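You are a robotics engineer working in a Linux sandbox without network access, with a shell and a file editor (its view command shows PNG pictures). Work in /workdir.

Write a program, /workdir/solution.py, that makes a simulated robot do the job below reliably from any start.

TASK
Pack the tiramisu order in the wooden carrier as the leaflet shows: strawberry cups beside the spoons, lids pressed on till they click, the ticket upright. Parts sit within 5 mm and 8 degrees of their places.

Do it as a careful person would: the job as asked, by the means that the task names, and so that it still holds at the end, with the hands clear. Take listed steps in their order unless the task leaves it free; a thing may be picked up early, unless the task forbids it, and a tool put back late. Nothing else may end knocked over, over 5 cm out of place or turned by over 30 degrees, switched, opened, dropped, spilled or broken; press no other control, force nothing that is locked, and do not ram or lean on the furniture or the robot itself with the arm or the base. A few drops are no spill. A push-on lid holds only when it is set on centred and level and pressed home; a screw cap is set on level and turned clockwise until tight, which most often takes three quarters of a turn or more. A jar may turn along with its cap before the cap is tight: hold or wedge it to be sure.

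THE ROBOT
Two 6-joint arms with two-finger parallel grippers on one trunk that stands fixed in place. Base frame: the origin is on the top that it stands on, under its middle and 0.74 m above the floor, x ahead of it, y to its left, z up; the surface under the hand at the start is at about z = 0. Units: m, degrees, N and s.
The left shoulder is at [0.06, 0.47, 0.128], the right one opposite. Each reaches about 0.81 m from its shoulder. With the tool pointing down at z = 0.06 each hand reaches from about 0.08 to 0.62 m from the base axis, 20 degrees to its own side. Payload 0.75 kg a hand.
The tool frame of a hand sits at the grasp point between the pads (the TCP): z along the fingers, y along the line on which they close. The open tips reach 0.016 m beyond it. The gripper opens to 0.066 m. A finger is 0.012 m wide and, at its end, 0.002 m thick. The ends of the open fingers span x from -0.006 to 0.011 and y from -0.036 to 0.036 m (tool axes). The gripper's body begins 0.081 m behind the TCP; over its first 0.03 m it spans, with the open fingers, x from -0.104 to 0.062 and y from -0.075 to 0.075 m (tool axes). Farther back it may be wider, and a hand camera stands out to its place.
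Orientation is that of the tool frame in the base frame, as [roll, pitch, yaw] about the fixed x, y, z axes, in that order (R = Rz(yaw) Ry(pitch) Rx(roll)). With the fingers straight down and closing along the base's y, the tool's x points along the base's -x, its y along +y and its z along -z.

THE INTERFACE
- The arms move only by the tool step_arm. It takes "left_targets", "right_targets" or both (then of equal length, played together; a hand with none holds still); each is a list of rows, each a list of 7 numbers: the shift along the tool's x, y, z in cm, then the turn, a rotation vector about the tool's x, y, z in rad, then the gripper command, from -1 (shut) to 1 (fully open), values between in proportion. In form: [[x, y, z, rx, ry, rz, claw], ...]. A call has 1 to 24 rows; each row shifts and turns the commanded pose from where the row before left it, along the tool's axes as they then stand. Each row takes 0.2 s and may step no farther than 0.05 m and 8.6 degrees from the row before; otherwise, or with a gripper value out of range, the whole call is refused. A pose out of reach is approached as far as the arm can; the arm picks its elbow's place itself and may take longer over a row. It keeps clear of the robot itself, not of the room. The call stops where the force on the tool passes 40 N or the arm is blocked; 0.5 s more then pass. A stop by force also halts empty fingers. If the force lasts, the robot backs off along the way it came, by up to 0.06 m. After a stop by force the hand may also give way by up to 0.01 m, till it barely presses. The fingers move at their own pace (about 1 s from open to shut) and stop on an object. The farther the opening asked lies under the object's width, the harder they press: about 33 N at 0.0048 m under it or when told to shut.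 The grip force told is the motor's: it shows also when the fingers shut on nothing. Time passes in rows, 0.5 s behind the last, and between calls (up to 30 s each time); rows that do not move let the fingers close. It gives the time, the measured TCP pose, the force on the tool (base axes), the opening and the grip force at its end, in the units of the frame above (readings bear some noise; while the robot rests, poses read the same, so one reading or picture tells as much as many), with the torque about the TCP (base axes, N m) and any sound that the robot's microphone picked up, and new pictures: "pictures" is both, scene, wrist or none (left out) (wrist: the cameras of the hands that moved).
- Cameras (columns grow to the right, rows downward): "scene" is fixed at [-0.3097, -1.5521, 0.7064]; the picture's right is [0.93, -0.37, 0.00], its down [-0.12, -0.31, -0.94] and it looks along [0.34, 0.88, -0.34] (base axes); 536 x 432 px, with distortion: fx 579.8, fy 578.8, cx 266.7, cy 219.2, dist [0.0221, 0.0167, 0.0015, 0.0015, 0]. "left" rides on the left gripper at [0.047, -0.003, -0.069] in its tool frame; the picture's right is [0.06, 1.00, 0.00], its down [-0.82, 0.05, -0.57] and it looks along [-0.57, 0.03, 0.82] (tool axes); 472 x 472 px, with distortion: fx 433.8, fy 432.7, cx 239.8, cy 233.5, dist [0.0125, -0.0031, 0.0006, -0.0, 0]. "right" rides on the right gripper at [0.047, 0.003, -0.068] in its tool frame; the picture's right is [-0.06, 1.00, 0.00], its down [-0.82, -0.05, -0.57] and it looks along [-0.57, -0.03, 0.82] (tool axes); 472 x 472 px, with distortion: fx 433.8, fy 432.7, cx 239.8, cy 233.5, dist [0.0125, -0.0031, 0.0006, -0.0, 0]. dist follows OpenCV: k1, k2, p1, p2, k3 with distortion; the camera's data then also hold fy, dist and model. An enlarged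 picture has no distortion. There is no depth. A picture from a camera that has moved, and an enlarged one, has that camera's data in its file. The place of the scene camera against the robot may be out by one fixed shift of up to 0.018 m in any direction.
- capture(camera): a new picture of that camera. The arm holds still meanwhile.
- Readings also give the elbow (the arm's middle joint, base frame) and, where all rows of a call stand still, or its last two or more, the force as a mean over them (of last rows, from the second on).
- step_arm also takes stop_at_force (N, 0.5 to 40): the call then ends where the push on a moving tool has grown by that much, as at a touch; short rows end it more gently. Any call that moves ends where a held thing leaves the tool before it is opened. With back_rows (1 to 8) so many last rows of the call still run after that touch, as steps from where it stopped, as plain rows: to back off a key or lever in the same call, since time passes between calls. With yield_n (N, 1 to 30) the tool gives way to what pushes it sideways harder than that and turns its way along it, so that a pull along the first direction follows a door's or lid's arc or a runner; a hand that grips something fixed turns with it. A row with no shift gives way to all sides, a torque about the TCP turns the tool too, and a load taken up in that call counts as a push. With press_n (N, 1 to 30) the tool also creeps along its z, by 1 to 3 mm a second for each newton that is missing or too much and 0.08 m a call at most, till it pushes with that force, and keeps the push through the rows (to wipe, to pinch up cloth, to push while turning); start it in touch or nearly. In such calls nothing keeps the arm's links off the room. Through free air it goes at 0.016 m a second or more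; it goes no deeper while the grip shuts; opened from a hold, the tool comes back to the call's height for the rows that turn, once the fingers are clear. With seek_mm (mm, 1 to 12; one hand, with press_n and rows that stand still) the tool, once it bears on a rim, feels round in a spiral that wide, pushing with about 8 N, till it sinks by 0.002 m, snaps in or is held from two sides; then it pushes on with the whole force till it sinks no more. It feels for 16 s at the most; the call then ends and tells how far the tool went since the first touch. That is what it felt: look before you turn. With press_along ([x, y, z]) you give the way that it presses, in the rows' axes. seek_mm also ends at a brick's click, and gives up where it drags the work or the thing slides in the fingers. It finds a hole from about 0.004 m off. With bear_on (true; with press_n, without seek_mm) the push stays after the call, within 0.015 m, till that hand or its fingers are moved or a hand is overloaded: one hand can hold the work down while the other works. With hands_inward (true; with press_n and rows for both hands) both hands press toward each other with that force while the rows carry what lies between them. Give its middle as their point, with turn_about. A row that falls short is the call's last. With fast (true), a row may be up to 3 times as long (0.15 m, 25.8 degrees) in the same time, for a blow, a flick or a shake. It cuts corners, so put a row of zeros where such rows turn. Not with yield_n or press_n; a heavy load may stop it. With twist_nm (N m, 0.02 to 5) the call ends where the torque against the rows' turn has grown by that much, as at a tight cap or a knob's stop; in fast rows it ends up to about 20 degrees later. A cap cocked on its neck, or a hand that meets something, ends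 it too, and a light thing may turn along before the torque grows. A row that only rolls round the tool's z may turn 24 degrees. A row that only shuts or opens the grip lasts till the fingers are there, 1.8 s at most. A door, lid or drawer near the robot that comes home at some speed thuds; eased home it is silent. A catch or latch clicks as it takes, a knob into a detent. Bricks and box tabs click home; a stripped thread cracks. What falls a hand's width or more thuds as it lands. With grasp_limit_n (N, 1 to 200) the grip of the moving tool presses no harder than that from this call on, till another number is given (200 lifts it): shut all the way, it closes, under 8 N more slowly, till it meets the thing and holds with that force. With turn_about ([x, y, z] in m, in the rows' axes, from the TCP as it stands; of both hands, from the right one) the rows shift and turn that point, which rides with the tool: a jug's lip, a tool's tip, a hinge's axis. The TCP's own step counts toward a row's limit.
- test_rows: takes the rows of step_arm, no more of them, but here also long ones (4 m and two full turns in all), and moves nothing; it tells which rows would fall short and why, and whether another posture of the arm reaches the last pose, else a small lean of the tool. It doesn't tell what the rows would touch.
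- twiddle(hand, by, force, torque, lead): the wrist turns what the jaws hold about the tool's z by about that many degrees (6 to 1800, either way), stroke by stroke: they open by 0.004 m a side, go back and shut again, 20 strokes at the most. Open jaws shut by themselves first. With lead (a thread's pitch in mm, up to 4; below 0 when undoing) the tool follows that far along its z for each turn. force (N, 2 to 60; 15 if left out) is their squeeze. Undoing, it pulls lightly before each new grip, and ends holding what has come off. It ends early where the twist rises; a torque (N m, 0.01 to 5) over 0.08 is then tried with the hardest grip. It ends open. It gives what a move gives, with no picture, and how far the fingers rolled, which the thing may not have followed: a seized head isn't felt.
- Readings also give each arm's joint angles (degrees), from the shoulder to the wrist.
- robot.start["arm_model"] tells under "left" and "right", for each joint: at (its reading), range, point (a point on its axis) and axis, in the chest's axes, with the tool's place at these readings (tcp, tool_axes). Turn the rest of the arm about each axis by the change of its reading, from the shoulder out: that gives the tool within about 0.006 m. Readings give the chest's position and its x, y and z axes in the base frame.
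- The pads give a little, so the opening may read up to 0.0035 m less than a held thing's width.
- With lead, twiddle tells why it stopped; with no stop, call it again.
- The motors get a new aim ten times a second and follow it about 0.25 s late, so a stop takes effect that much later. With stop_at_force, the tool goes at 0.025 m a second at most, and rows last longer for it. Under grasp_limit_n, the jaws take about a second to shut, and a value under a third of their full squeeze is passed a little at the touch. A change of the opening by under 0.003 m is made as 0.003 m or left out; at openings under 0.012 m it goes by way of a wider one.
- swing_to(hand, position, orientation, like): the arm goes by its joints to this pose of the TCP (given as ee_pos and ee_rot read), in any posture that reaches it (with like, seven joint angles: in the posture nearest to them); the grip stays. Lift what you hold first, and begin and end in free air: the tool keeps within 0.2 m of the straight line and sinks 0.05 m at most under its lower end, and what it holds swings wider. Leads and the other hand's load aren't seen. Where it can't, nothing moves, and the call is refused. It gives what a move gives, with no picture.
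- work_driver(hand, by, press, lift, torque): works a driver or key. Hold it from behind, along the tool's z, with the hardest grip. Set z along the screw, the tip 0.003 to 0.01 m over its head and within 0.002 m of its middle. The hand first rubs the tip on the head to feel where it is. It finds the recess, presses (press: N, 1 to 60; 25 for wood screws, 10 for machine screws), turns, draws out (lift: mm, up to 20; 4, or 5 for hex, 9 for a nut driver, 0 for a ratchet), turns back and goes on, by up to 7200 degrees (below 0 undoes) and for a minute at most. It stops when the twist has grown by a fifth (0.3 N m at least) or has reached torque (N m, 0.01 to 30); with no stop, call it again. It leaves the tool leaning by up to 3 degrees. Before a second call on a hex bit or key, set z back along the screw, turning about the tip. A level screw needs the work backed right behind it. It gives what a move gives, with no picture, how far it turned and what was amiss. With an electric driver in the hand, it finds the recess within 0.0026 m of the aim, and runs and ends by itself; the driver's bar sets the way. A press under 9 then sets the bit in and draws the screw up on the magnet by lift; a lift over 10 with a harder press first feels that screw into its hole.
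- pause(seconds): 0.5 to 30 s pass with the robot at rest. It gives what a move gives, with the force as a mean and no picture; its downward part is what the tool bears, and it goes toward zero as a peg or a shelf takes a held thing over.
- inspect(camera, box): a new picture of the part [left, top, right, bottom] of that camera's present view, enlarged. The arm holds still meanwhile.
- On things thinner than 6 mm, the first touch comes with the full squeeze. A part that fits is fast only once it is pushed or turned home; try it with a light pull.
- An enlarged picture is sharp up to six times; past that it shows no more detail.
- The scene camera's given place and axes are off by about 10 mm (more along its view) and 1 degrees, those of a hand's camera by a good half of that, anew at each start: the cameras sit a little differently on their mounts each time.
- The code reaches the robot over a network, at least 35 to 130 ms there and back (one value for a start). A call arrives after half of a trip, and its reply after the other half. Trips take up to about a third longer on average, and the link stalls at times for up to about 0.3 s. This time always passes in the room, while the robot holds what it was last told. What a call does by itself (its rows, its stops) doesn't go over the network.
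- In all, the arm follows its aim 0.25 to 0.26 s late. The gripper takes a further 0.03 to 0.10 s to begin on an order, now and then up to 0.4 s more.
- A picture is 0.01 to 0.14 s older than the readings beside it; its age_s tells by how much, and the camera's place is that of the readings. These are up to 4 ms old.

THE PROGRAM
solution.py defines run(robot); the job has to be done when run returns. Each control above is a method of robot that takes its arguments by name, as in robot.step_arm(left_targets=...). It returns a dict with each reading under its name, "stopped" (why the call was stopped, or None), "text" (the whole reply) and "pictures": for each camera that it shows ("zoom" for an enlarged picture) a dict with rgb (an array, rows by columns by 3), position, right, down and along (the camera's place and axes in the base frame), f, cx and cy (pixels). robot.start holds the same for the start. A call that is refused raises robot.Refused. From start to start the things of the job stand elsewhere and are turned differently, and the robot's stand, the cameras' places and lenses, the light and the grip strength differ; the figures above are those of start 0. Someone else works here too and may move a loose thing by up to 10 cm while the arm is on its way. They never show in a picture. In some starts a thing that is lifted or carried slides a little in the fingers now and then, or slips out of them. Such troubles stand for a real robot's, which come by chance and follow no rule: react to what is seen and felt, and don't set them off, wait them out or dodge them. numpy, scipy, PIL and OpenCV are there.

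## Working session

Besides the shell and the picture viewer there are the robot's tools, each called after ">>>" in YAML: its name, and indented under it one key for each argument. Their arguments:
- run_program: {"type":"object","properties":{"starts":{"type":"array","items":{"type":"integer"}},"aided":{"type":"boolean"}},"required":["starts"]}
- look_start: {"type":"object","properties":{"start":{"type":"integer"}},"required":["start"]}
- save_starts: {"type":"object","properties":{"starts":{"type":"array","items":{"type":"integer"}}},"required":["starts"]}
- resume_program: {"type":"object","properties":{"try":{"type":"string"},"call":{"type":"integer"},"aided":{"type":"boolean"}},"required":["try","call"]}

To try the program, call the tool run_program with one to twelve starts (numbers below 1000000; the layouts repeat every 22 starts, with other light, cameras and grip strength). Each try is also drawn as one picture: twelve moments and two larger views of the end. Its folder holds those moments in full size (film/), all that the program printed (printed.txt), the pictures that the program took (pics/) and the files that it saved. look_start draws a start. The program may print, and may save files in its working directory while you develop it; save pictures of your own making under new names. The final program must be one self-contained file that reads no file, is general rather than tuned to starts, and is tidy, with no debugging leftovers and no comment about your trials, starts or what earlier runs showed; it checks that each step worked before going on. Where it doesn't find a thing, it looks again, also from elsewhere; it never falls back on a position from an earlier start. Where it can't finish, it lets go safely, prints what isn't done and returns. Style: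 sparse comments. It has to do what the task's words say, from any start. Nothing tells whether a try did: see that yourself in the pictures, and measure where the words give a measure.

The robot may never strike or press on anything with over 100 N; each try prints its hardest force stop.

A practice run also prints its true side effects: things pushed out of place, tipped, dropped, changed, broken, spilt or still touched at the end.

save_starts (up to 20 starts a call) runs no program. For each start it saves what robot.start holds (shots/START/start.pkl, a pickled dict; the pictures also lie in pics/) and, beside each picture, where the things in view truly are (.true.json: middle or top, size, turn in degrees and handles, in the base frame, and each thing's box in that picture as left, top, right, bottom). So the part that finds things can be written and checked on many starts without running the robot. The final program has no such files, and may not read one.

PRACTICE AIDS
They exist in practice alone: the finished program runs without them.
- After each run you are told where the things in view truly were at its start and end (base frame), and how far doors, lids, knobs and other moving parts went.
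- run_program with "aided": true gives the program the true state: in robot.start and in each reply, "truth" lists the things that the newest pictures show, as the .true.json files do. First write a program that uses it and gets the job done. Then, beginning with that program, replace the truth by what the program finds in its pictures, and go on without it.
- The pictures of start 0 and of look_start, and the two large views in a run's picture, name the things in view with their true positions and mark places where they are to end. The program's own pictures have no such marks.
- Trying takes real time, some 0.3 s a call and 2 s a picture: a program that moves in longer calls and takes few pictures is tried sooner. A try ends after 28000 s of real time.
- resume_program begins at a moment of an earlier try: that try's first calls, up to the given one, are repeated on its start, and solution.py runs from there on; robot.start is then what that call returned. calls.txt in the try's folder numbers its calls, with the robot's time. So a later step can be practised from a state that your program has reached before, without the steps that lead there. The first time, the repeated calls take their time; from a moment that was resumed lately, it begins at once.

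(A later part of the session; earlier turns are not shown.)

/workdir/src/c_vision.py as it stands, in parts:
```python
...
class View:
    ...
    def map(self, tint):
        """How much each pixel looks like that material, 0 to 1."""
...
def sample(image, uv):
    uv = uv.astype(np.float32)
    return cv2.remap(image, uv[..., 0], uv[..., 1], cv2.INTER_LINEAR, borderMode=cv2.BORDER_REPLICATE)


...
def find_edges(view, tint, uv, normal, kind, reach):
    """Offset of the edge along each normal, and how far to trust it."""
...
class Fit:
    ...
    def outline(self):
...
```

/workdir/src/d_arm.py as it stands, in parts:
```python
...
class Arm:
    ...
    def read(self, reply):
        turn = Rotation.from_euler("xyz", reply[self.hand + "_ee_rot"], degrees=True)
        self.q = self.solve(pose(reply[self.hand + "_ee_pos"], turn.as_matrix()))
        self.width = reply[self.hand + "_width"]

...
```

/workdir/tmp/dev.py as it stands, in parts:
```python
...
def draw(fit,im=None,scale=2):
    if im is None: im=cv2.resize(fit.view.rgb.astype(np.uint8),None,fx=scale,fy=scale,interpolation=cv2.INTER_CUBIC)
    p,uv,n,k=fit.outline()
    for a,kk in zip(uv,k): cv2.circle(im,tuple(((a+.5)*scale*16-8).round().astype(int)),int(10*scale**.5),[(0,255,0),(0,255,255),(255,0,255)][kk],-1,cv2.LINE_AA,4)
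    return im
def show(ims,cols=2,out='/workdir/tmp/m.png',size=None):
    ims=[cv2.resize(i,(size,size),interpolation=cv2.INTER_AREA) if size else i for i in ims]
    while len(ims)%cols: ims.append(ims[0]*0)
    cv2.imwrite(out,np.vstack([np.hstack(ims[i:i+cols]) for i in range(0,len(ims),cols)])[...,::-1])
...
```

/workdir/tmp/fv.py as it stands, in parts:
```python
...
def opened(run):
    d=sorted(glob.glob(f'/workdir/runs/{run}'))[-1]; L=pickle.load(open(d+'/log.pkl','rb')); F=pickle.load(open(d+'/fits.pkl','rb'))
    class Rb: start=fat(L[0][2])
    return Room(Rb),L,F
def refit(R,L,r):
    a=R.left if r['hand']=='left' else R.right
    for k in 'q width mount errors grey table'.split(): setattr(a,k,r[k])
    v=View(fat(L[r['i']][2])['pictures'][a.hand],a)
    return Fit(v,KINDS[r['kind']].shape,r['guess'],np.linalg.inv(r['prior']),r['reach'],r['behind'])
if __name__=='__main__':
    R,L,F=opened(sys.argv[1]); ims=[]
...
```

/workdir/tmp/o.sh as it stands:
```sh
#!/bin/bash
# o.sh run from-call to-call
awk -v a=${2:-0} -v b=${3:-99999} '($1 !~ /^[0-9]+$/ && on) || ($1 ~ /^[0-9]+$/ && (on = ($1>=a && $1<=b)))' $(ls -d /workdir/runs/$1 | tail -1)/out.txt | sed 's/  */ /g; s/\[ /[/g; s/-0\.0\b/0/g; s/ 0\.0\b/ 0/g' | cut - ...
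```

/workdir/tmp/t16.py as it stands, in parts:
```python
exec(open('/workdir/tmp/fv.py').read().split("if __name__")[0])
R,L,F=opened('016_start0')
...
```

```bash
cd /workdir && n=$(grep -m1 "pick.*lid" runs/017_start0/out.txt | awk '{print $1}'); W=600 tmp/o.sh 017_start0 ${n:-200} | head -70
```

```text
 321 448 fit#194 r lid BAD 0.50 48 [0.1 1.0 -1.1 -0.1 0.1 0] tru [0.6 1.9 -0.8] y82 t0
 321 448 fit#195 r lid BAD 0.50 48 [-1.9 -5.0 -1.2 -0.1 0.1 -0.1] tru [0.6 2.0 -1.0] y82 t0
 321 448 fit#196 r lid BAD 0.00 0 [0.0 0 0 0 0 0] tru [1.5 2.9 0.2] y108 t0
 321 448 fit#197 r lid BAD 0.27 18 [13.1 -4.1 0.2 0 0 -0.2] tru [111.6 -29.1 0.4] y82 t0
 321 448 fit#198 r lid BAD 0.28 27 [11.8 10.3 0.5 0.1 0 0] tru [110.3 117.2 0.7] y82 t0
 321 448 plan right tilt 16 cost 0.24
 321 448 pick right lid 
 323 451 fit#199 r lid BAD 0.60 43 [0.0 0.7 -1.1 0 0 -0.1] tru [0.5 1.6 -0.9] y82 t0
 323 451 pick TROUBLE the lid isn't where it was
 327 456 fit#200 r lid BAD 0.51 49 [0.0 1.0 -1.1 -0.1 0.1 0] tru [0.5 1.9 -0.8] y82 t0
 327 456 fit#201 r lid BAD 0.51 49 [-1.9 -1.0 -1.2 -0.1 0.2 -0.3] tru [0.6 1.9 -0.9] y82 t0
 327 456 fit#202 r lid BAD 0.31 30 [11.7 9.3 1.0 0.1 -0.1 0.1] tru [110.1 112.2 1.2] y82 t0
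 327 456 fit#203 r lid BAD 0.00 0 [-1.0 -5.1 0 0 0 0] tru [0.5 1.8 0.2] y108 t0
 327 456 fit#204 r lid BAD 0.24 23 [13.5 -6.4 0.3 0 0 0.2] tru [111.9 -31.4 0.5] y82 t0
 327 456 fit#205 r lid BAD 0.00 0 [0.8 0.1 0 0 0 0] tru [-64.7 55.0 0.3] y82 t0
 327 456 plan right tilt 16 cost 0.24
 327 456 pick right lid 
 329 459 fit#206 r lid OK 0.63 39 [-0.8 0.6 -0.6 0 0 0] tru [-0.3 1.5 -0.3] y82 t0
 337 467 descend gate 16: 32.8/2.1 25.1/1.0 17.9/1.4 15.9/0.5 12.7/0.1 11.0/0.9 7.6/1.0 3.8/1.1 -0.1/1.2 [-0.1 0 0] [1.8 2.5 4.7]
 338 469 shut 55.5 F 8.8
 340 471 fit#207 r lid BAD 0.33 26 [-0.1 0 0 0 0.1 0] tru [-0.7 2.1 -0.7] y82 t0
 340 471 fit#208 r lid BAD 0.33 26 [-0.1 0 -0.1 0.1 0 0] tru [-0.7 2.1 -0.7] y82 t0
 340 471 pick TROUBLE the lid isn't in the hand
 344 476 fit#209 r lid BAD 0.01 1 [0.0 0.9 0.1 0 0 0] tru [-21.5 19.8 0.4] y82 t0
 344 476 fit#210 r lid BAD 0.52 50 [-0.2 -3.3 -1.0 -0.1 0.2 0.7] tru [0.2 1.6 -0.7] y83 t0
 344 476 fit#211 r lid BAD 0.31 30 [12.4 8.7 0.9 0.1 -0.1 0.2] tru [88.8 129.6 1.1] y82 t0
 344 476 fit#212 r lid BAD 0.00 0 [10.2 -1.5 0.1 0 0 0.1] tru [7.6 1.4 0.4] y108 t0
 344 476 fit#213 r lid BAD 0.22 21 [14.0 -6.9 0.3 0 0 -0.1] tru [90.4 -14.0 0.6] y82 t0
 344 476 fit#214 r lid BAD 0.00 0 [0 0.8 0 0 0 0] tru [7.4 -104.3 -26.7] y-168 t0
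 344 476 plan right tilt 16 cost 0.24
 344 476 pick right lid 
 346 478 fit#215 r lid BAD 0.02 1 [0.2 0.1 0.1 0 0 0] tru [-21.3 19.0 0.3] y82 t0
 346 478 pick TROUBLE the lid isn't where it was
Traceback (most recent call last):
 File "solution.py", line 1485, in run
 try: _run(r)
 ~~~~^^^
 File "solution.py", line 1417, in run
 place(room, arm, seat)
 ~~~~~^^^^^^^^^^^^^^^^^
 File "solution.py", line 1472, in g
 try: r=f(*a,**k)
 ~^^^^^^^^
 File "solution.py", line 1367, in place
 thing, hold, carrier = arm.load, HOLDS[arm.load.kind], room.carrier
 ^^^^^^^^^^^^^
AttributeError: 'NoneType' object has no attribute 'kind'

 348 481 end, real 494 s
```

```bash
cd /workdir && cat > tmp/t17.py <<'E'
exec(open('/workdir/tmp/fv.py').read().split("if __name__")[0])
R,L,F=opened('017_start0'); ims=[]; ims2=[]
for n in (194,199,207):
    f=refit(R,L,F[n]); v=f.view; p,uv,nn,k=f.outline()
    print(n,f.support,'table',v.table,v.arm.table,'grey',v.grey,v.arm.grey)
    for d in (-3,-8,4): print('  ',d,sample(v.level,(uv+d*nn)[None])[0][::8],sample(v.saturation,(uv+d*nn)[None])[0][::8])
    off,w=find_edges(v,'white',uv,nn,k,3); print('  off',off[::4].round(1),'\n  w',w[::4].round(1))
    c=tuple((uv.min(0)+uv.max(0))); s=int(np.ptp(uv,axis=0).max()*2.5)
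    ims.append(cv2.getRectSubPix(draw(f),(s,s),c)); ims2.append(cv2.getRectSubPix(cv2.resize((v.map('white')*255).astype(np.uint8)[...,None].repeat(3,2),None,fx=2,fy=2),(s,s),c))
show(ims+ims2,3,size=400)
E
python3 tmp/t17.py | sed 's/  */ /g'
```

```text
194 0.5 table 4.6671786 4.5171785 grey [ 0.04 -0.01] [ 0.04 -0.01]
 -3 [4.81 4.55 4.56 4.59 4.6 4.87 5.24 5.39 5.41 5.37 5.28 5.13] [0.12 0.11 0.1 0.09 0.09 0.08 0.06 0.06 0.05 0.06 0.06 0.08]
 -8 [4.97 4.77 4.74 4.76 4.82 5.04 5.32 5.39 5.39 5.35 5.31 5.26] [0.11 0.12 0.1 0.1 0.1 0.08 0.06 0.06 0.06 0.06 0.07 0.07]
 4 [4.14 3.93 3.83 3.98 4.43 4.47 4.62 4.7 4.68 4.71 4.66 4.56] [0.02 0.05 0.08 0.06 0. 0.01 0.01 0.01 0.01 0.01 0.01 0. ]
 off [-0.1 -0.2 -0. -0.1 0. 0.1 -0.3 -0.1 -0.5 -0.5 0. -0.1 -0.1 0.6 0.6 -0.6 -0.5 -0.2 -0. -0.3 -0.4 -0.7 0.7 0.3] 
 w [1. 1. 1. 1. 1. 1. 1. 1. 1. 1. 1. 1. 1. 1. 1. 1. 1. 1. 1. 1. 1. 1. 1. 1.]
199 0.5972222222222222 table 4.6671786 4.5171785 grey [0.05 0.05] [ 0.04 -0.01]
 -3 [4.82 4.71 4.95 5.25 5.38 5.42 5.38 5.26 5.12] [0.06 0.04 0.02 0.01 0.01 0.02 0.01 0.01 0.02]
 -8 [4.91 4.75 4.96 5.28 5.39 5.41 5.35 5.28 5.2 ] [0.05 0.06 0.04 0.01 0. 0.01 0.01 0.01 0.02]
 4 [4.17 3.85 4.5 4.63 4.75 4.71 4.68 4.62 4.55] [0.03 0.04 0.05 0.06 0.04 0.07 0.06 0.07 0.06]
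 off [ 1.8 0.5 -0.3 0.1 0. -0.5 -0.3 1.1 2.1 0.2 -0.7 -0.1 0.1 0.3 -0. -0.6 0.1 2.4] 
 w [1. 1. 1. 1. 1. 1. 1. 1. 1. 1. 1. 1. 1. 1. 1. 1. 1. 1.]
207 0.325 table 4.6671786 4.5171785 grey [0.06 0.05] [ 0.04 -0.01]
 -3 [4.8 4.91 4.97 4.98 4.91 4.78 5.34 5.47 5.41 5.25] [0.03 0.03 0.03 0.03 0.03 0.05 0.03 0.03 0.02 0.01]
 -8 [4.7 4.92 4.97 4.97 4.92 4.67 5.35 5.37 5.35 5.26] [0.04 0.03 0.03 0.03 0.04 0.07 0.03 0.02 0.02 0.02]
 4 [4.62 4.24 4.15 4.57 4.67 4.8 4.82 4.72 4.63 5.26] [0.06 0.02 0.02 0.07 0.08 0.07 0.07 0.07 0.02 0.01]
 off [ 1.1 -0.6 0.4 0.1 0.3 -0. 0.1 -0.6 -0.1 0.1 0.2 0.8 -1.6 -0.9 0.3 0.3 0.1 0.2 0.1 -1. ] 
 w [1. 1. 1. 1. 1. 1. 1. 1. 1. 1. 0.4 1. 1. 1. 1. 1. 1. 1. 0.1 1. ]
```

```bash
cd /workdir && ls -la && ls src tmp runs && wc -l src/*.py && cat build.py
```

```text
total 104
drwxr-xr-x  8 agent agent  4096 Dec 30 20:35 .
drwxr-xr-x 22 root  root   4096 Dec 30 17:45 ..
-rw-r--r--  1 agent agent   202 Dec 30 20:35 build.py
drwxr-xr-x  2 agent agent  4096 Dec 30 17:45 pics
drwxr-xr-x 21 agent agent  4096 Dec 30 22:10 runs
drwxr-xr-x 24 agent agent  4096 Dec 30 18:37 shots
-rw-r--r--  1 agent agent 68627 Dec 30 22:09 solution.py
drwxr-xr-x  2 agent agent  4096 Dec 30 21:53 src
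drwxr-xr-x  3 agent agent  4096 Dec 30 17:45 start0
drwxr-xr-x  2 agent agent  4096 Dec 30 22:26 tmp
runs:
002_start1
004_start4
005_start0
006_start0
007_start0
008_start1
009_start0
010_start0
011_start0
012_start0
013_start0
013_start1
013_start17
013_start3
013_start6
014_start0
015_start0
016_start0
017_start0

src:
a_math.py
b_shapes.py
b_things.py
c_vision.py
d_arm.py
e_room.py
f_survey.py
g_plan.py
h_hand.py

tmp:
an1.py
an2.py
base.py
big0.png
big1.png
big10.png
big11.png
big12.png
big13.png
big14.png
big15.png
big16.png
big17.png
big2.png
big3.png
big4.png
big5.png
big6.png
big7.png
big8.png
big9.png
cal013.pkl
d008.pkl
dev.py
ed.py
fv.py
geo1.py
geo2.py
kin.py
logger.py
m.png
mont.py
o.sh
plot.py
s1.py
s2.py
s3.py
scenes0.png
scenes1.png
shapefit.py
sheet.py
t1.py
t10.py
t11.py
t12.py
t13.py
t14.py
t15.py
t16.py
t17.py
t2.py
t3.py
t4.py
t5.py
t6.py
t7.py
t8.py
t9.py
x1.py
x2.py
x3.py
x4.py
  132 src/a_math.py
  177 src/b_shapes.py
   50 src/b_things.py
  199 src/c_vision.py
  194 src/d_arm.py
  215 src/e_room.py
  219 src/f_survey.py
   79 src/g_plan.py
  116 src/h_hand.py
 1381 total
import sys,glob
parts=sorted(glob.glob('/workdir/src/*.py'))+sys.argv[1:]
open('/workdir/solution.py','w').write('\n'.join(open(p).read().rstrip('\n')+'\n' for p in parts).replace('\n\n\n\n','\n\n\n'))
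```

```bash
cd /workdir && cat src/a_math.py src/b_shapes.py src/b_things.py
```

```text
"""Packs the tiramisu order: ice pack, pot holder, cups, lids, spoons, ticket.

Known shapes are fitted to the hand cameras' pictures; the same fits calibrate the arms.
"""
import itertools

import cv2
import numpy as np
from scipy.spatial.transform import Rotation

MM = 1e-3
DEG = np.pi / 180
UP = np.array([0.0, 0.0, 1.0])
HANDS = ("left", "right")


class Trouble(Exception):
    """A step can't be done."""


class Blocked(Trouble):
    """An arm has no way to a pose."""


# ---------------------------------------------------------------- geometry

def skew(v):
    return np.array([[0, -v[2], v[1]], [v[2], 0, -v[0]], [-v[1], v[0], 0]])


def rot(v):
    angle = np.linalg.norm(v)
    if angle < 1e-12:
        return np.eye(3)
    k = skew(np.asarray(v) / angle)
    return np.eye(3) + np.sin(angle) * k + (1 - np.cos(angle)) * k @ k


def about(axis, angle):
    """Rotations about a coordinate axis, one for each angle."""
    R = np.zeros(np.shape(angle) + (3, 3))
    i, j = (axis + 1) % 3, (axis + 2) % 3
    R[..., axis, axis] = 1
    R[..., i, i] = R[..., j, j] = np.cos(angle)
    R[..., j, i], R[..., i, j] = np.sin(angle), -np.sin(angle)
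    return R


def rotvec(R):
    axis = np.array([R[2, 1] - R[1, 2], R[0, 2] - R[2, 0], R[1, 0] - R[0, 1]]) / 2
    sine, cosine = np.linalg.norm(axis), (np.trace(R) - 1) / 2
    if cosine < -0.9:
        return Rotation.from_matrix(R).as_rotvec()
    return axis * (np.arctan2(sine, cosine) / sine if sine > 1e-12 else 1)


def pose(p=(0, 0, 0), R=None):
    T = np.zeros(np.shape(p)[:-1] + (4, 4)) + np.eye(4)
    T[..., :3, 3] = p
    if R is not None:
        T[..., :3, :3] = R
    return T


def inv(T):
    return pose(-T[:3, :3].T @ T[:3, 3], T[:3, :3].T)


def seen_from(T, cov):
    """The covariance of a twist, in the frame that lies at T in the twist's own."""
    A = adjoint(inv(T))
    return A @ cov @ A.T


def flat(x, y, yaw=0.0, z=0.0):
    return pose((x, y, z), rot(UP * yaw))


def yaw_of(T):
    return np.arctan2(T[1, 0], T[0, 0])


def twist(x):
    return pose(x[:3], rot(x[3:]))


def untwist(T):
    return np.r_[T[:3, 3], rotvec(T[:3, :3])]


def adjoint(T):
    A = np.zeros((6, 6))
    A[:3, :3] = A[3:, 3:] = T[:3, :3]
    A[:3, 3:] = skew(T[:3, 3]) @ T[:3, :3]
    return A


def carry(T, points):
    return np.asarray(points) @ T[:3, :3].T + T[:3, 3]


def blend(A, B, shares):
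    """Poses on the straight way from A to B."""
    turn = rotvec(A[:3, :3].T @ B[:3, :3])
    return np.array([pose(A[:3, 3] + (B[:3, 3] - A[:3, 3]) * s, A[:3, :3] @ rot(turn * s)) for s in shares])


def downward(p, heading, tilt=0.0):
    """The tool at p with its camera looking along the heading; tilt swings the fingers that way."""
    return pose(p, about(2, heading) @ about(1, np.pi - tilt))


def shifted(T, by):
    return pose(by) @ T


def raised(T, height):
    return shifted(T, UP * height)


def unit(v):
    return v / np.maximum(np.linalg.norm(v, axis=-1, keepdims=True), 1e-12)


def spread(*sigmas):
    """Covariance of a twist from three shifts in mm and three turns in degrees."""
    return np.diag((np.array(sigmas, float) * np.repeat([MM, DEG], 3)) ** 2)


def wrap(angle):
    return (angle + np.pi) % (2 * np.pi) - np.pi


# ---------------------------------------------------------------- shapes

RIM, SLOT, CREASE = 0, 1, 2
FINE = 3
TIP = 16.0 * MM


def box(x0, x1, y0, y1, z0, z1):
    return np.array([[x0, y0, z0], [x1, y1, z1]]) * MM


def crosses(solid, eye, points, margin=0.0, beyond=False):
    """Which sight lines from the eye to the points pass through a box."""
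    ray = points - eye
    ray = np.where(np.abs(ray) < 1e-9, 1e-9, ray)
    t = (np.array([solid[0] - margin, solid[1] + margin])[:, None] - eye) / ray
    enter, leave = t.min(0).max(1), t.max(0).min(1)
    return (enter < leave) & (leave > 0) & (beyond | (enter < 1))


def hides(solids, eye, points, margin):
    return np.any([crosses(solid, eye, points, margin) for solid in solids], axis=0)


def circle(radius, z, count, centre=(0, 0)):
    angle = np.arange(count) * 2 * np.pi / count
    radial = np.c_[np.cos(angle), np.sin(angle), np.zeros(count)]
    return np.r_[centre, z] + radius * radial, radial, np.cross(UP, radial)


class Blocks:
    """A thing made of boxes, with slots and round holes in their tops."""

    def __init__(self, tint, solids, slots=(), holes=(), pitch=4 * MM):
        self.tint, self.solids, self.rows = tint, solids, []
        for solid in solids:
            for axis, side in itertools.product(range(3), (0, 1)):
                self.add_face(solid, axis, side, pitch, CREASE, 1)
        for slot in slots:
            self.add_face(slot, 2, 1, pitch / 2, SLOT, -1)
        for x, y, radius, z0, z1 in holes:
            top, radial, along = circle(radius, z1, 36, (x, y))
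            self.add(top, along, -radial, UP, RIM)
            self.add(top - UP * (z1 - z0), along, -UP, -radial, RIM)
        self.points, self.along, self.out, self.face, self.kind = map(np.concatenate, zip(*self.rows))

    def add(self, points, along, out, face, kind):
        vectors = [np.broadcast_to(v, points.shape) for v in (along, out, face)]
        self.rows.append((points, *vectors, np.full(len(points), kind)))

    def add_face(self, solid, axis, side, pitch, kind, sense):
        axes = np.eye(3)
        face = axes[axis] * (2 * side - 1)
        for across, end in itertools.product(set(range(3)) - {axis}, (0, 1)):
            run = 3 - axis - across
            length = solid[1, run] - solid[0, run]
            count = max(1, int(length / pitch))
            points = np.zeros((count, 3))
            points[:, axis], points[:, across] = solid[side, axis], solid[end, across]
            points[:, run] = solid[0, run] + (np.arange(count) + 0.5) / count * length
            out = axes[across] * (2 * end - 1) * sense
            if kind != SLOT:
                points = points[~self.holds(points + (out - face) * 0.3 * MM)
                                & ~self.holds(points + (face - out) * 0.3 * MM)]
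            self.add(points, axes[run], out, face, kind)

    def holds(self, points):
        return np.any([((points > s[0]) & (points < s[1])).all(1) for s in self.solids], axis=0)

    def edges(self, eye):
        sight = unit(eye - self.points)
        brink = (sight * self.out).sum(1) < 0.02
        keep = ((sight * self.face).sum(1) > 0.02) & ~hides(self.solids, eye, self.points, -0.2 * MM)
        outside = self.points + (self.out + self.face) * MM
        backed = np.any([crosses(s, eye, outside, beyond=True) for s in self.solids], axis=0)
        kind = np.where((self.kind == CREASE) & brink & ~backed, RIM, self.kind)
        keep &= np.where(kind == CREASE, self.face[:, 2] > 0.5, brink | (kind == SLOT))
        return self.points[keep], self.along[keep], self.out[keep], kind[keep]


class Hull:
    """A convex thing, known by its outline."""

    def __init__(self, tint, corners):
        self.tint, self.corners, self.middle = tint, corners, corners.mean(0)

    def edges(self, eye):
        ahead = unit(self.middle - eye)
        across = unit(np.cross(ahead, [0.6, 0.7, 0.1]))
        rays = self.corners - eye
        image = rays @ np.c_[across, np.cross(ahead, across)] / np.maximum(rays @ ahead, 1e-3)[:, None]
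        ring = cv2.convexHull(image.astype(np.float32), returnPoints=False).ravel()
        ring = np.r_[ring, ring[0]]
        length = np.r_[0, np.cumsum(np.linalg.norm(np.diff(image[ring], axis=0), axis=1))]
        at = np.interp((np.arange(96) + 0.5) / 96 * length[-1], length, np.arange(len(ring)))
        first, second = self.corners[ring[at.astype(int)]], self.corners[ring[at.astype(int) + 1]]
        points, along = first + (second - first) * (at % 1)[:, None], unit(second - first)
        out = unit(np.cross(along, points - eye))
        out *= np.sign((out * (points - self.middle)).sum(1))[:, None]
        return points, along, out, np.full(len(points), RIM)


class Topping:
    """What shows of a dessert's top through the mouth of its clear cup."""

    def __init__(self, tint, top, mouth):
        self.tint, self.rings = tint, np.array([top, mouth]) * MM

    def edges(self, eye):
        rows = []
        for (radius, z), (other_radius, other_z) in (self.rings, self.rings[::-1]):
            points, radial, along = circle(radius, z, 90)
            through = eye + (points - eye) * (other_z - eye[2]) / (z - eye[2])
            keep = np.hypot(*through[:, :2].T) < other_radius
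            rows.append((points[keep], along[keep], radial[keep], np.full(keep.sum(), RIM)))
        return map(np.concatenate, zip(*rows))


def turned(profile):
    """Points on a body of revolution, from (radius, height) in mm."""
    return np.vstack([circle(radius * MM, z * MM, 48)[0] for radius, z in profile])


def rounded(size, radius):
    """Points on a box with round edges that stands on the origin."""
    ball = unit(np.array([p for p in itertools.product(range(-3, 4), repeat=3) if max(map(abs, p)) == 3], float))
    inner = np.array(size) / 2 - radius
    corners = [ball[(ball * s >= 0).all(1)] * radius + inner * s for s in itertools.product((-1, 1), repeat=3)]
    return (np.vstack(corners) + UP * size[2] / 2) * MM


class Plate:
    """A flat thing, thin along x, from its half width at some heights in mm."""

    def __init__(self, tint, profile, thickness):
        self.tint = tint
        half, z = np.array(profile).T * MM
        ring = np.c_[np.zeros(2 * len(z)), np.r_[half, -half[::-1]], np.r_[z, z[::-1]]]
        length = np.r_[0, np.cumsum(np.linalg.norm(np.diff(ring, axis=0), axis=1))]
        ring = np.array([np.interp(np.linspace(0, length[-1], 120), length, c) for c in ring.T]).T
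        middle, along = (ring[1:] + ring[:-1]) / 2, unit(np.diff(ring, axis=0))
        self.face = np.repeat([[1.0, 0, 0], [-1.0, 0, 0]], len(middle), axis=0)
        self.points = np.tile(middle, (2, 1)) + self.face * thickness * MM / 2
        self.along = np.tile(along, (2, 1))
        self.side = np.cross(self.along, [1, 0, 0])

    def edges(self, eye):
        sight = eye - self.points
        face, side = (sight * self.face).sum(1) > 0, (sight * self.side).sum(1) > 0
        keep = face != side
        return (self.points[keep], self.along[keep], (self.face + self.side)[keep], np.full(keep.sum(), RIM))


def finger(width, side):
    """Corners of a finger as its camera sees it: tip first, in the tool's frame."""
    corners = np.array([[7.6, 1.5, 0], [7.6, 0, 0], [-2.4, 0, 0], [15.3, 19.7, -40], [-22.2, 5.5, -55],
                        [19, 25, -55], [19, 5.5, -55]]) * MM
    return (corners + [0, width / 2, TIP]) * [1, side, 1]


class Fingers:
    tint = "dark"

    def __init__(self, width):
        rows = []
        for side in (-1, 1):
            c = finger(width, side)
            for a, b, count, out in ((0, 3, 30, (1, side, 1)), (0, 1, 1, (1, 0, 1)),
                                     (1, 2, 8, (0, -side, 1)), (2, 4, 30, (-1, -side, 0))):
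                share = (np.arange(count)[:, None] + 0.7) / (count + 0.4)
                points = c[a] + (c[b] - c[a]) * share
                rows.append((points, np.tile(unit(c[b] - c[a]), (count, 1)), np.tile(out, (count, 1))))
        self.points, self.along, self.out = map(np.concatenate, zip(*rows))

    def edges(self, eye):
        return self.points, self.along, self.out, np.full(len(self.points), RIM)

# ---------------------------------------------------------------- the parts
# Each part's frame lies under its middle. The carrier's x points to the spoons, its y to the ticket.

class Kind:
    def __init__(self, name, shape, solids, height, turns, round_=False):
        self.name, self.shape, self.solids, self.round = name, shape, solids, round_
        self.height = height * MM  # where its footprint shows best
        self.turns = turns  # how many yaws its footprint allows


def carrier_shape():
    solids = [box(-100, 100, -95, 95, 0, 5), box(100, 120, -80, 80, 0, 40), box(-40, 40, 95, 109, 0, 40)]
    for s in (-1, 1):
        solids += [np.sort(part * [s, s, 1], axis=0) for part in (
            box(94, 100, -95, 95, 0, 40), box(-100, 100, 89, 95, 0, 40), box(86.2, 94, -89, 89, 5, 31),
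            box(-60, 60, 19.5, 22.5, 5, 13), box(77, 80, -14, 14, 5, 13))]
    slots = [box(108, 112.3, y - 9.8, y + 9.8, 0, 40) for y in SPOON_SLOTS]
    return Blocks("wood", solids, slots + [box(-31.5, 31.5, 100.3, 103.7, 0, 40)])


def spoon_profile():
    end = [(8.5 * np.sin(a), 8.5 - 8.5 * np.cos(a)) for a in np.linspace(0, np.pi / 2, 9)]
    half = end + [(8.5 - 2.75 * np.exp(-((z - 47) / 18) ** 2), z) for z in range(11, 47, 4)]
    return half + [(width, 94 - z) for width, z in half[::-1]]


def cup(name, tint):
    return Kind(name, Topping(tint, (24.15, 53.9), (24.8, 60)), [box(-25.5, 25.5, -25.5, 25.5, 0, 60)], 56, 1, True)


FLOOR, LEDGE, LID_SEAT = 5 * MM, 31 * MM, 55 * MM
SPOON_SLOTS = (-60, -20, 20, 60)
RACK_SLOTS = (-5.5, 34.5, 74.5, 114.5)
RACK_TICKET, RACK_FLOOR = -85.5, 6 * MM
HOLES = tuple(itertools.product((42, -42), (48, -48)))
CARRIER = Kind("carrier", carrier_shape(), carrier_shape().solids, 25, 4)
ICE = Kind("ice pack", Hull("blue", rounded((150, 36, 24), 5)), [box(-75, 75, -18, 18, 0, 24)], 14, 1)
FIN = box(-50, 50, -2, 2, 3, 58)
HOLDER = Kind("pot holder", Blocks("card", [box(-92.4, 92.4, -87.4, 87.4, 2.5, 3), FIN], holes=[
    np.array([x, y, 24.5, 2.9, 3]) * MM for x, y in HOLES]), [box(-92.5, 92.5, -87.5, 87.5, 0, 3), FIN], 2, 2)
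STRAWBERRY, COFFEE = cup("strawberry cup", "red"), cup("coffee cup", "cocoa")
LID = Kind("lid", Hull("white", turned([(27.8, 0), (28.1, 2), (28.1, 9), (25.8, 14), (23, 16.3)])),
           [box(-28, 28, -28, 28, 0, 16.5)], 9, 1, True)
SPOON = Kind("spoon", Plate("wood", spoon_profile(), 2), [box(-1, 1, -8.5, 8.5, 0, 94)], 47, 1)
TICKET = Kind("ticket", Hull("yellow", rounded((60, 1.5, 85), 0)), [box(-30, 30, -1, 1, 0, 85)], 55, 1)
RACK = Kind("rack", Blocks("card", [box(-16, 16, -135, 135, 0, 30)]), [box(-16, 16, -135, 135, 0, 30)], 20, 1)
LEAFLET = Kind("leaflet", Hull("white", np.zeros((1, 3))),
               [box(max(0, z * 0.55 - 8), 200, -212, 212, 0, z + 20) for z in range(0, 270, 20)], 0, 1)
ORDER = [ICE, HOLDER] + [STRAWBERRY] * 2 + [COFFEE] * 2 + [LID] * 4 + [SPOON] * 4 + [TICKET]
```

```bash
cd /workdir && cat src/c_vision.py
```

```text
# ---------------------------------------------------------------- pictures

# hue (degrees) and least saturation in the plane of log(R/G), log(G/B)
TINTS = {"wood": (10, 30, 0.24), "card": (29, 50, 0.3), "yellow": (-8, 15, 0.65), "blue": (-150, -85, 0.4),
         "red": (70, 115, 0.7), "cocoa": (44, 62, 0.33)}


def ramp(x, at, width):
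    return np.clip((x - at) / width + 0.5, 0, 1)


class View:
    """One picture of a hand camera, with the arm's readings at that moment."""

    def __init__(self, picture, arm):
        self.picture, self.arm, self.q, self.width = picture, arm, arm.q.copy(), arm.width
        self.rgb = cv2.GaussianBlur(picture["rgb"].astype(np.float32), (0, 0), 0.7)
        self.size = np.array(self.rgb.shape[1::-1])
        self.f = np.array([picture["f"], picture.get("fy", picture["f"])])
        self.c = np.array([picture["cx"], picture["cy"]])
        self.dist = np.array(picture.get("dist", np.zeros(5)), float)
        self.develop()

    def develop(self):
        self.maps = {}
        self.cover(self.arm.mount)
        logs = np.log(cv2.GaussianBlur(self.rgb, (0, 0), 0.8) + 3)
        chroma = logs[..., :2] - logs[..., 1:]
        self.level = logs.mean(2)
        self.grey = self.arm.grey
        for radius in (0.25, 0.12, 0.06):
            dull = self.free & (np.abs(chroma - self.grey).max(2) < radius) & (self.level > 3.6)
            if dull.mean() > 0.05:
                self.grey = np.median(chroma[dull], axis=0)
        a, b = np.moveaxis(chroma - self.grey, 2, 0)
        self.hue, self.saturation = np.arctan2(a, b) / DEG, np.hypot(a, b)
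        self.table = min(np.percentile(self.level[self.free], 35), self.arm.table + 0.15)

    @property
    def camera(self):
        return self.arm.tool(self.q) @ self.arm.mount

    def cover(self, mount):
        """Marks the pixels that no finger hides."""
        hidden = np.zeros(self.rgb.shape[:2], np.uint8)
        for side in (-1, 1):
            corners = self.project(carry(inv(mount), finger(self.width, side)), lens=False)
            cv2.fillConvexPoly(hidden, cv2.convexHull(corners.round().astype(np.int32)), 1)
        self.free = cv2.dilate(hidden, np.ones((9, 9), np.uint8)) == 0
        self.free[:2] = self.free[-2:] = self.free[:, :3] = self.free[:, -2:] = False

    def project(self, points, lens=True):
        xy = points[:, :2] / np.maximum(points[:, 2:], 0.005)
        if lens:
            k1, k2, p1, p2 = self.dist[:4]
            x, y = np.clip(xy, -1, 1).T
            r2 = x * x + y * y
            bend = k1 * r2 + k2 * r2 * r2
            xy = xy + np.c_[x * bend + 2 * p1 * x * y + p2 * (r2 + 2 * x * x),
                            y * bend + 2 * p2 * x * y + p1 * (r2 + 2 * y * y)]
        return xy * self.f + self.c

    def shows(self, uv):
        inside = ((uv >= 0) & (uv <= self.size - 1)).all(1)
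        u, v = np.clip(uv, 0, self.size - 1).round().astype(int).T
        return inside & self.free[v, u]

    def map(self, tint):
        """How much each pixel looks like that material, 0 to 1."""
        if tint not in self.maps:
            if tint == "white":
                m = ramp(self.level, self.table + 0.38, 0.25) * ramp(-self.saturation, -0.22, 0.1)
            elif tint == "dark":
                low, high = np.percentile(self.level, (10, 50))
                m = ramp(-self.level, -(low + high) / 2, high - low)
            else:
                low, high, least = TINTS[tint]
                m = (ramp(self.hue, low, 4) * ramp(-self.hue, -high, 4)
                     * ramp(self.saturation, least, least * 0.8))
            self.maps[tint] = m.astype(np.float32)
        return self.maps[tint]


def sample(image, uv):
    uv = uv.astype(np.float32)
    return cv2.remap(image, uv[..., 0], uv[..., 1], cv2.INTER_LINEAR, borderMode=cv2.BORDER_REPLICATE)


def profiles(image, uv, normal, steps):
    along = np.c_[-normal[:, 1], normal[:, 0]]
    line = uv[:, None] + steps[None, :, None] * normal[:, None]
    return sum(sample(image, line + k * along[:, None]) for k in (-1.5, 0, 1.5)) / 3


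def peak(score, steps):
    rows = np.arange(len(score))
    best = score.argmax(1)
    at = np.clip(best, 1, score.shape[1] - 2)
    left, top, right = score[rows, at - 1], score[rows, at], score[rows, at + 1]
    nudge = np.clip(0.5 * (left - right) / np.minimum(left - 2 * top + right, -1e-6), -1, 1)
    return steps[at] + nudge * (steps[1] - steps[0]), np.where(best == at, top, 0)


def find_edges(view, tint, uv, normal, kind, reach):
    """Offset of the edge along each normal, and how far to trust it."""
    offset, weight = np.zeros(len(uv)), np.zeros(len(uv))
    if reach > FINE:
        steps = np.arange(-reach - 4, reach + 4.5)
        near = 1 - 0.3 * (steps[4:-4] / reach) ** 2
        for which, image, gain in ((RIM, view.map(tint), 1.0), (SLOT, view.level, 1.5)):
            rows = kind == which
            if rows.any():
                line = profiles(image, uv[rows], normal[rows], steps)
                fall = sum(line[:, 4 - k:-4 - k] - line[:, 4 + k:len(steps) - 4 + k] for k in (1, 2, 3, 4))
                offset[rows], strength = peak(fall * gain / 4 * near, steps[4:-4])
                weight[rows] = ramp(strength, 0.4, 0.4)
    else:
        steps = np.arange(-reach - 1.5, reach + 1.6, 0.5)
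        line = profiles(view.rgb, uv, normal, steps)
        change = line[:, :-4] - line[:, 4:]
        grey = change.mean(2)
        score = np.sqrt(grey ** 2 + 2 * ((change - grey[..., None]) ** 2).mean(2))
        score = np.where((kind == SLOT)[:, None], grey, score)
        offset, strength = peak(score, steps[2:-2])
        weight = ramp(strength, 8, 10) * np.where(kind == CREASE, 0.3, 1)
    return offset, weight * view.shows(uv + normal * offset[:, None])


class Fit:
    """A shape's pose in the camera's frame, from its edges and a guess with covariance."""

    def __init__(self, view, shape, guess, cov, reach=12, behind=()):
        self.view, self.shape, self.reach, self.behind = view, shape, reach, behind
        self.guess, self.prior, self.M = guess, np.linalg.inv(cov), guess
        self.info, self.support, self.count = np.zeros((6, 6)), 0.0, 0
        if reach > 12:
            self.slide(reach)
        for step in (24, 18, 12, 12, 8, 5, 5, FINE, 2, 2):
            if step <= max(reach, FINE):
                points, uv, normal, kind = self.outline()
                if len(points) < 8:
                    return
                offset, weight = find_edges(view, shape.tint, uv, normal, kind, step)
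                self.solve(points, uv + normal * offset[:, None], normal, weight, max(0.7, step / 3))
        sure = kind != CREASE
        miss = np.abs(((view.project(carry(self.M, points)) - uv) * normal).sum(1) - offset)
        good = (weight > 0.25) & (miss < 1.3) & sure
        inner = sample(view.map(shape.tint), (uv - 3 * normal)[None])[0]
        self.count = int((good & ((inner > 0.3) | (kind != RIM))).sum())
        self.support = self.count / max(sure.sum(), 8)

    def outline(self):
        eye = inv(self.M)[:3, 3]
        points, along, out, kind = self.shape.edges(eye)
        here = carry(self.M, points)
        uv = self.view.project(here)
        tangent = unit(self.view.project(carry(self.M, points + along * 1e-4)) - uv)
        normal = np.c_[-tangent[:, 1], tangent[:, 0]]
        outward = self.view.project(carry(self.M, points + out * 1e-4)) - uv
        normal *= np.where((normal * outward).sum(1) < 0, -1, 1)[:, None]
        keep = (here[:, 2] > 0.02) & self.view.shows(uv)
        for solids, M in self.behind:
            back = inv(M)
            keep &= ~hides(solids, back[:3, 3], carry(back, here), 0.0)
        return points[keep], uv[keep], normal[keep], kind[keep]

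    def slide(self, reach):
        """Shifts the whole outline to where the colours suit it best."""
        points, uv, normal, kind = self.outline()
        rim = kind == RIM
        if rim.sum() < 8:
            return
        points, uv, normal = points[rim], uv[rim], normal[rim]
        image = np.where(self.view.free, self.view.map(self.shape.tint), np.nan)
        grid = np.arange(-reach, reach + 1, 3.0)
        shifts = np.stack(np.meshgrid(grid, grid), -1).reshape(-1, 1, 2)
        score = sum(np.nan_to_num(sample(image, uv + shifts - k * normal)
                                  - sample(image, uv + shifts + k * normal)).mean(1) for k in (3, 8))
        best = shifts[np.argmax(score - 0.15 * (shifts[:, 0] ** 2).sum(1) / reach ** 2), 0]
        self.solve(points, uv + best, normal, np.full(len(uv), 0.3), 30)

    def solve(self, points, target, normal, weight, scale):
        for _ in range(4):
            here = carry(self.M, points)
            miss = ((self.view.project(here) - target) * normal).sum(1)
            slope = normal * self.view.f / here[:, 2:]
            slope = np.c_[slope, -(slope * here[:, :2]).sum(1) / here[:, 2]] @ self.M[:3, :3]
            J = np.c_[slope, np.cross(points, slope)]
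            # neighbouring samples share their errors
            w = weight / (1 + (miss / scale) ** 2) ** 2 / (4 * min(scale, 2) ** 2)
            self.info = J.T @ (J * w[:, None])
            pull = J.T @ (w * miss) + self.prior @ untwist(inv(self.guess) @ self.M)
            self.M = self.M @ twist(-np.linalg.solve(self.info + self.prior, pull))

    @property
    def cov(self):
        return np.linalg.inv(self.info + self.prior)
```

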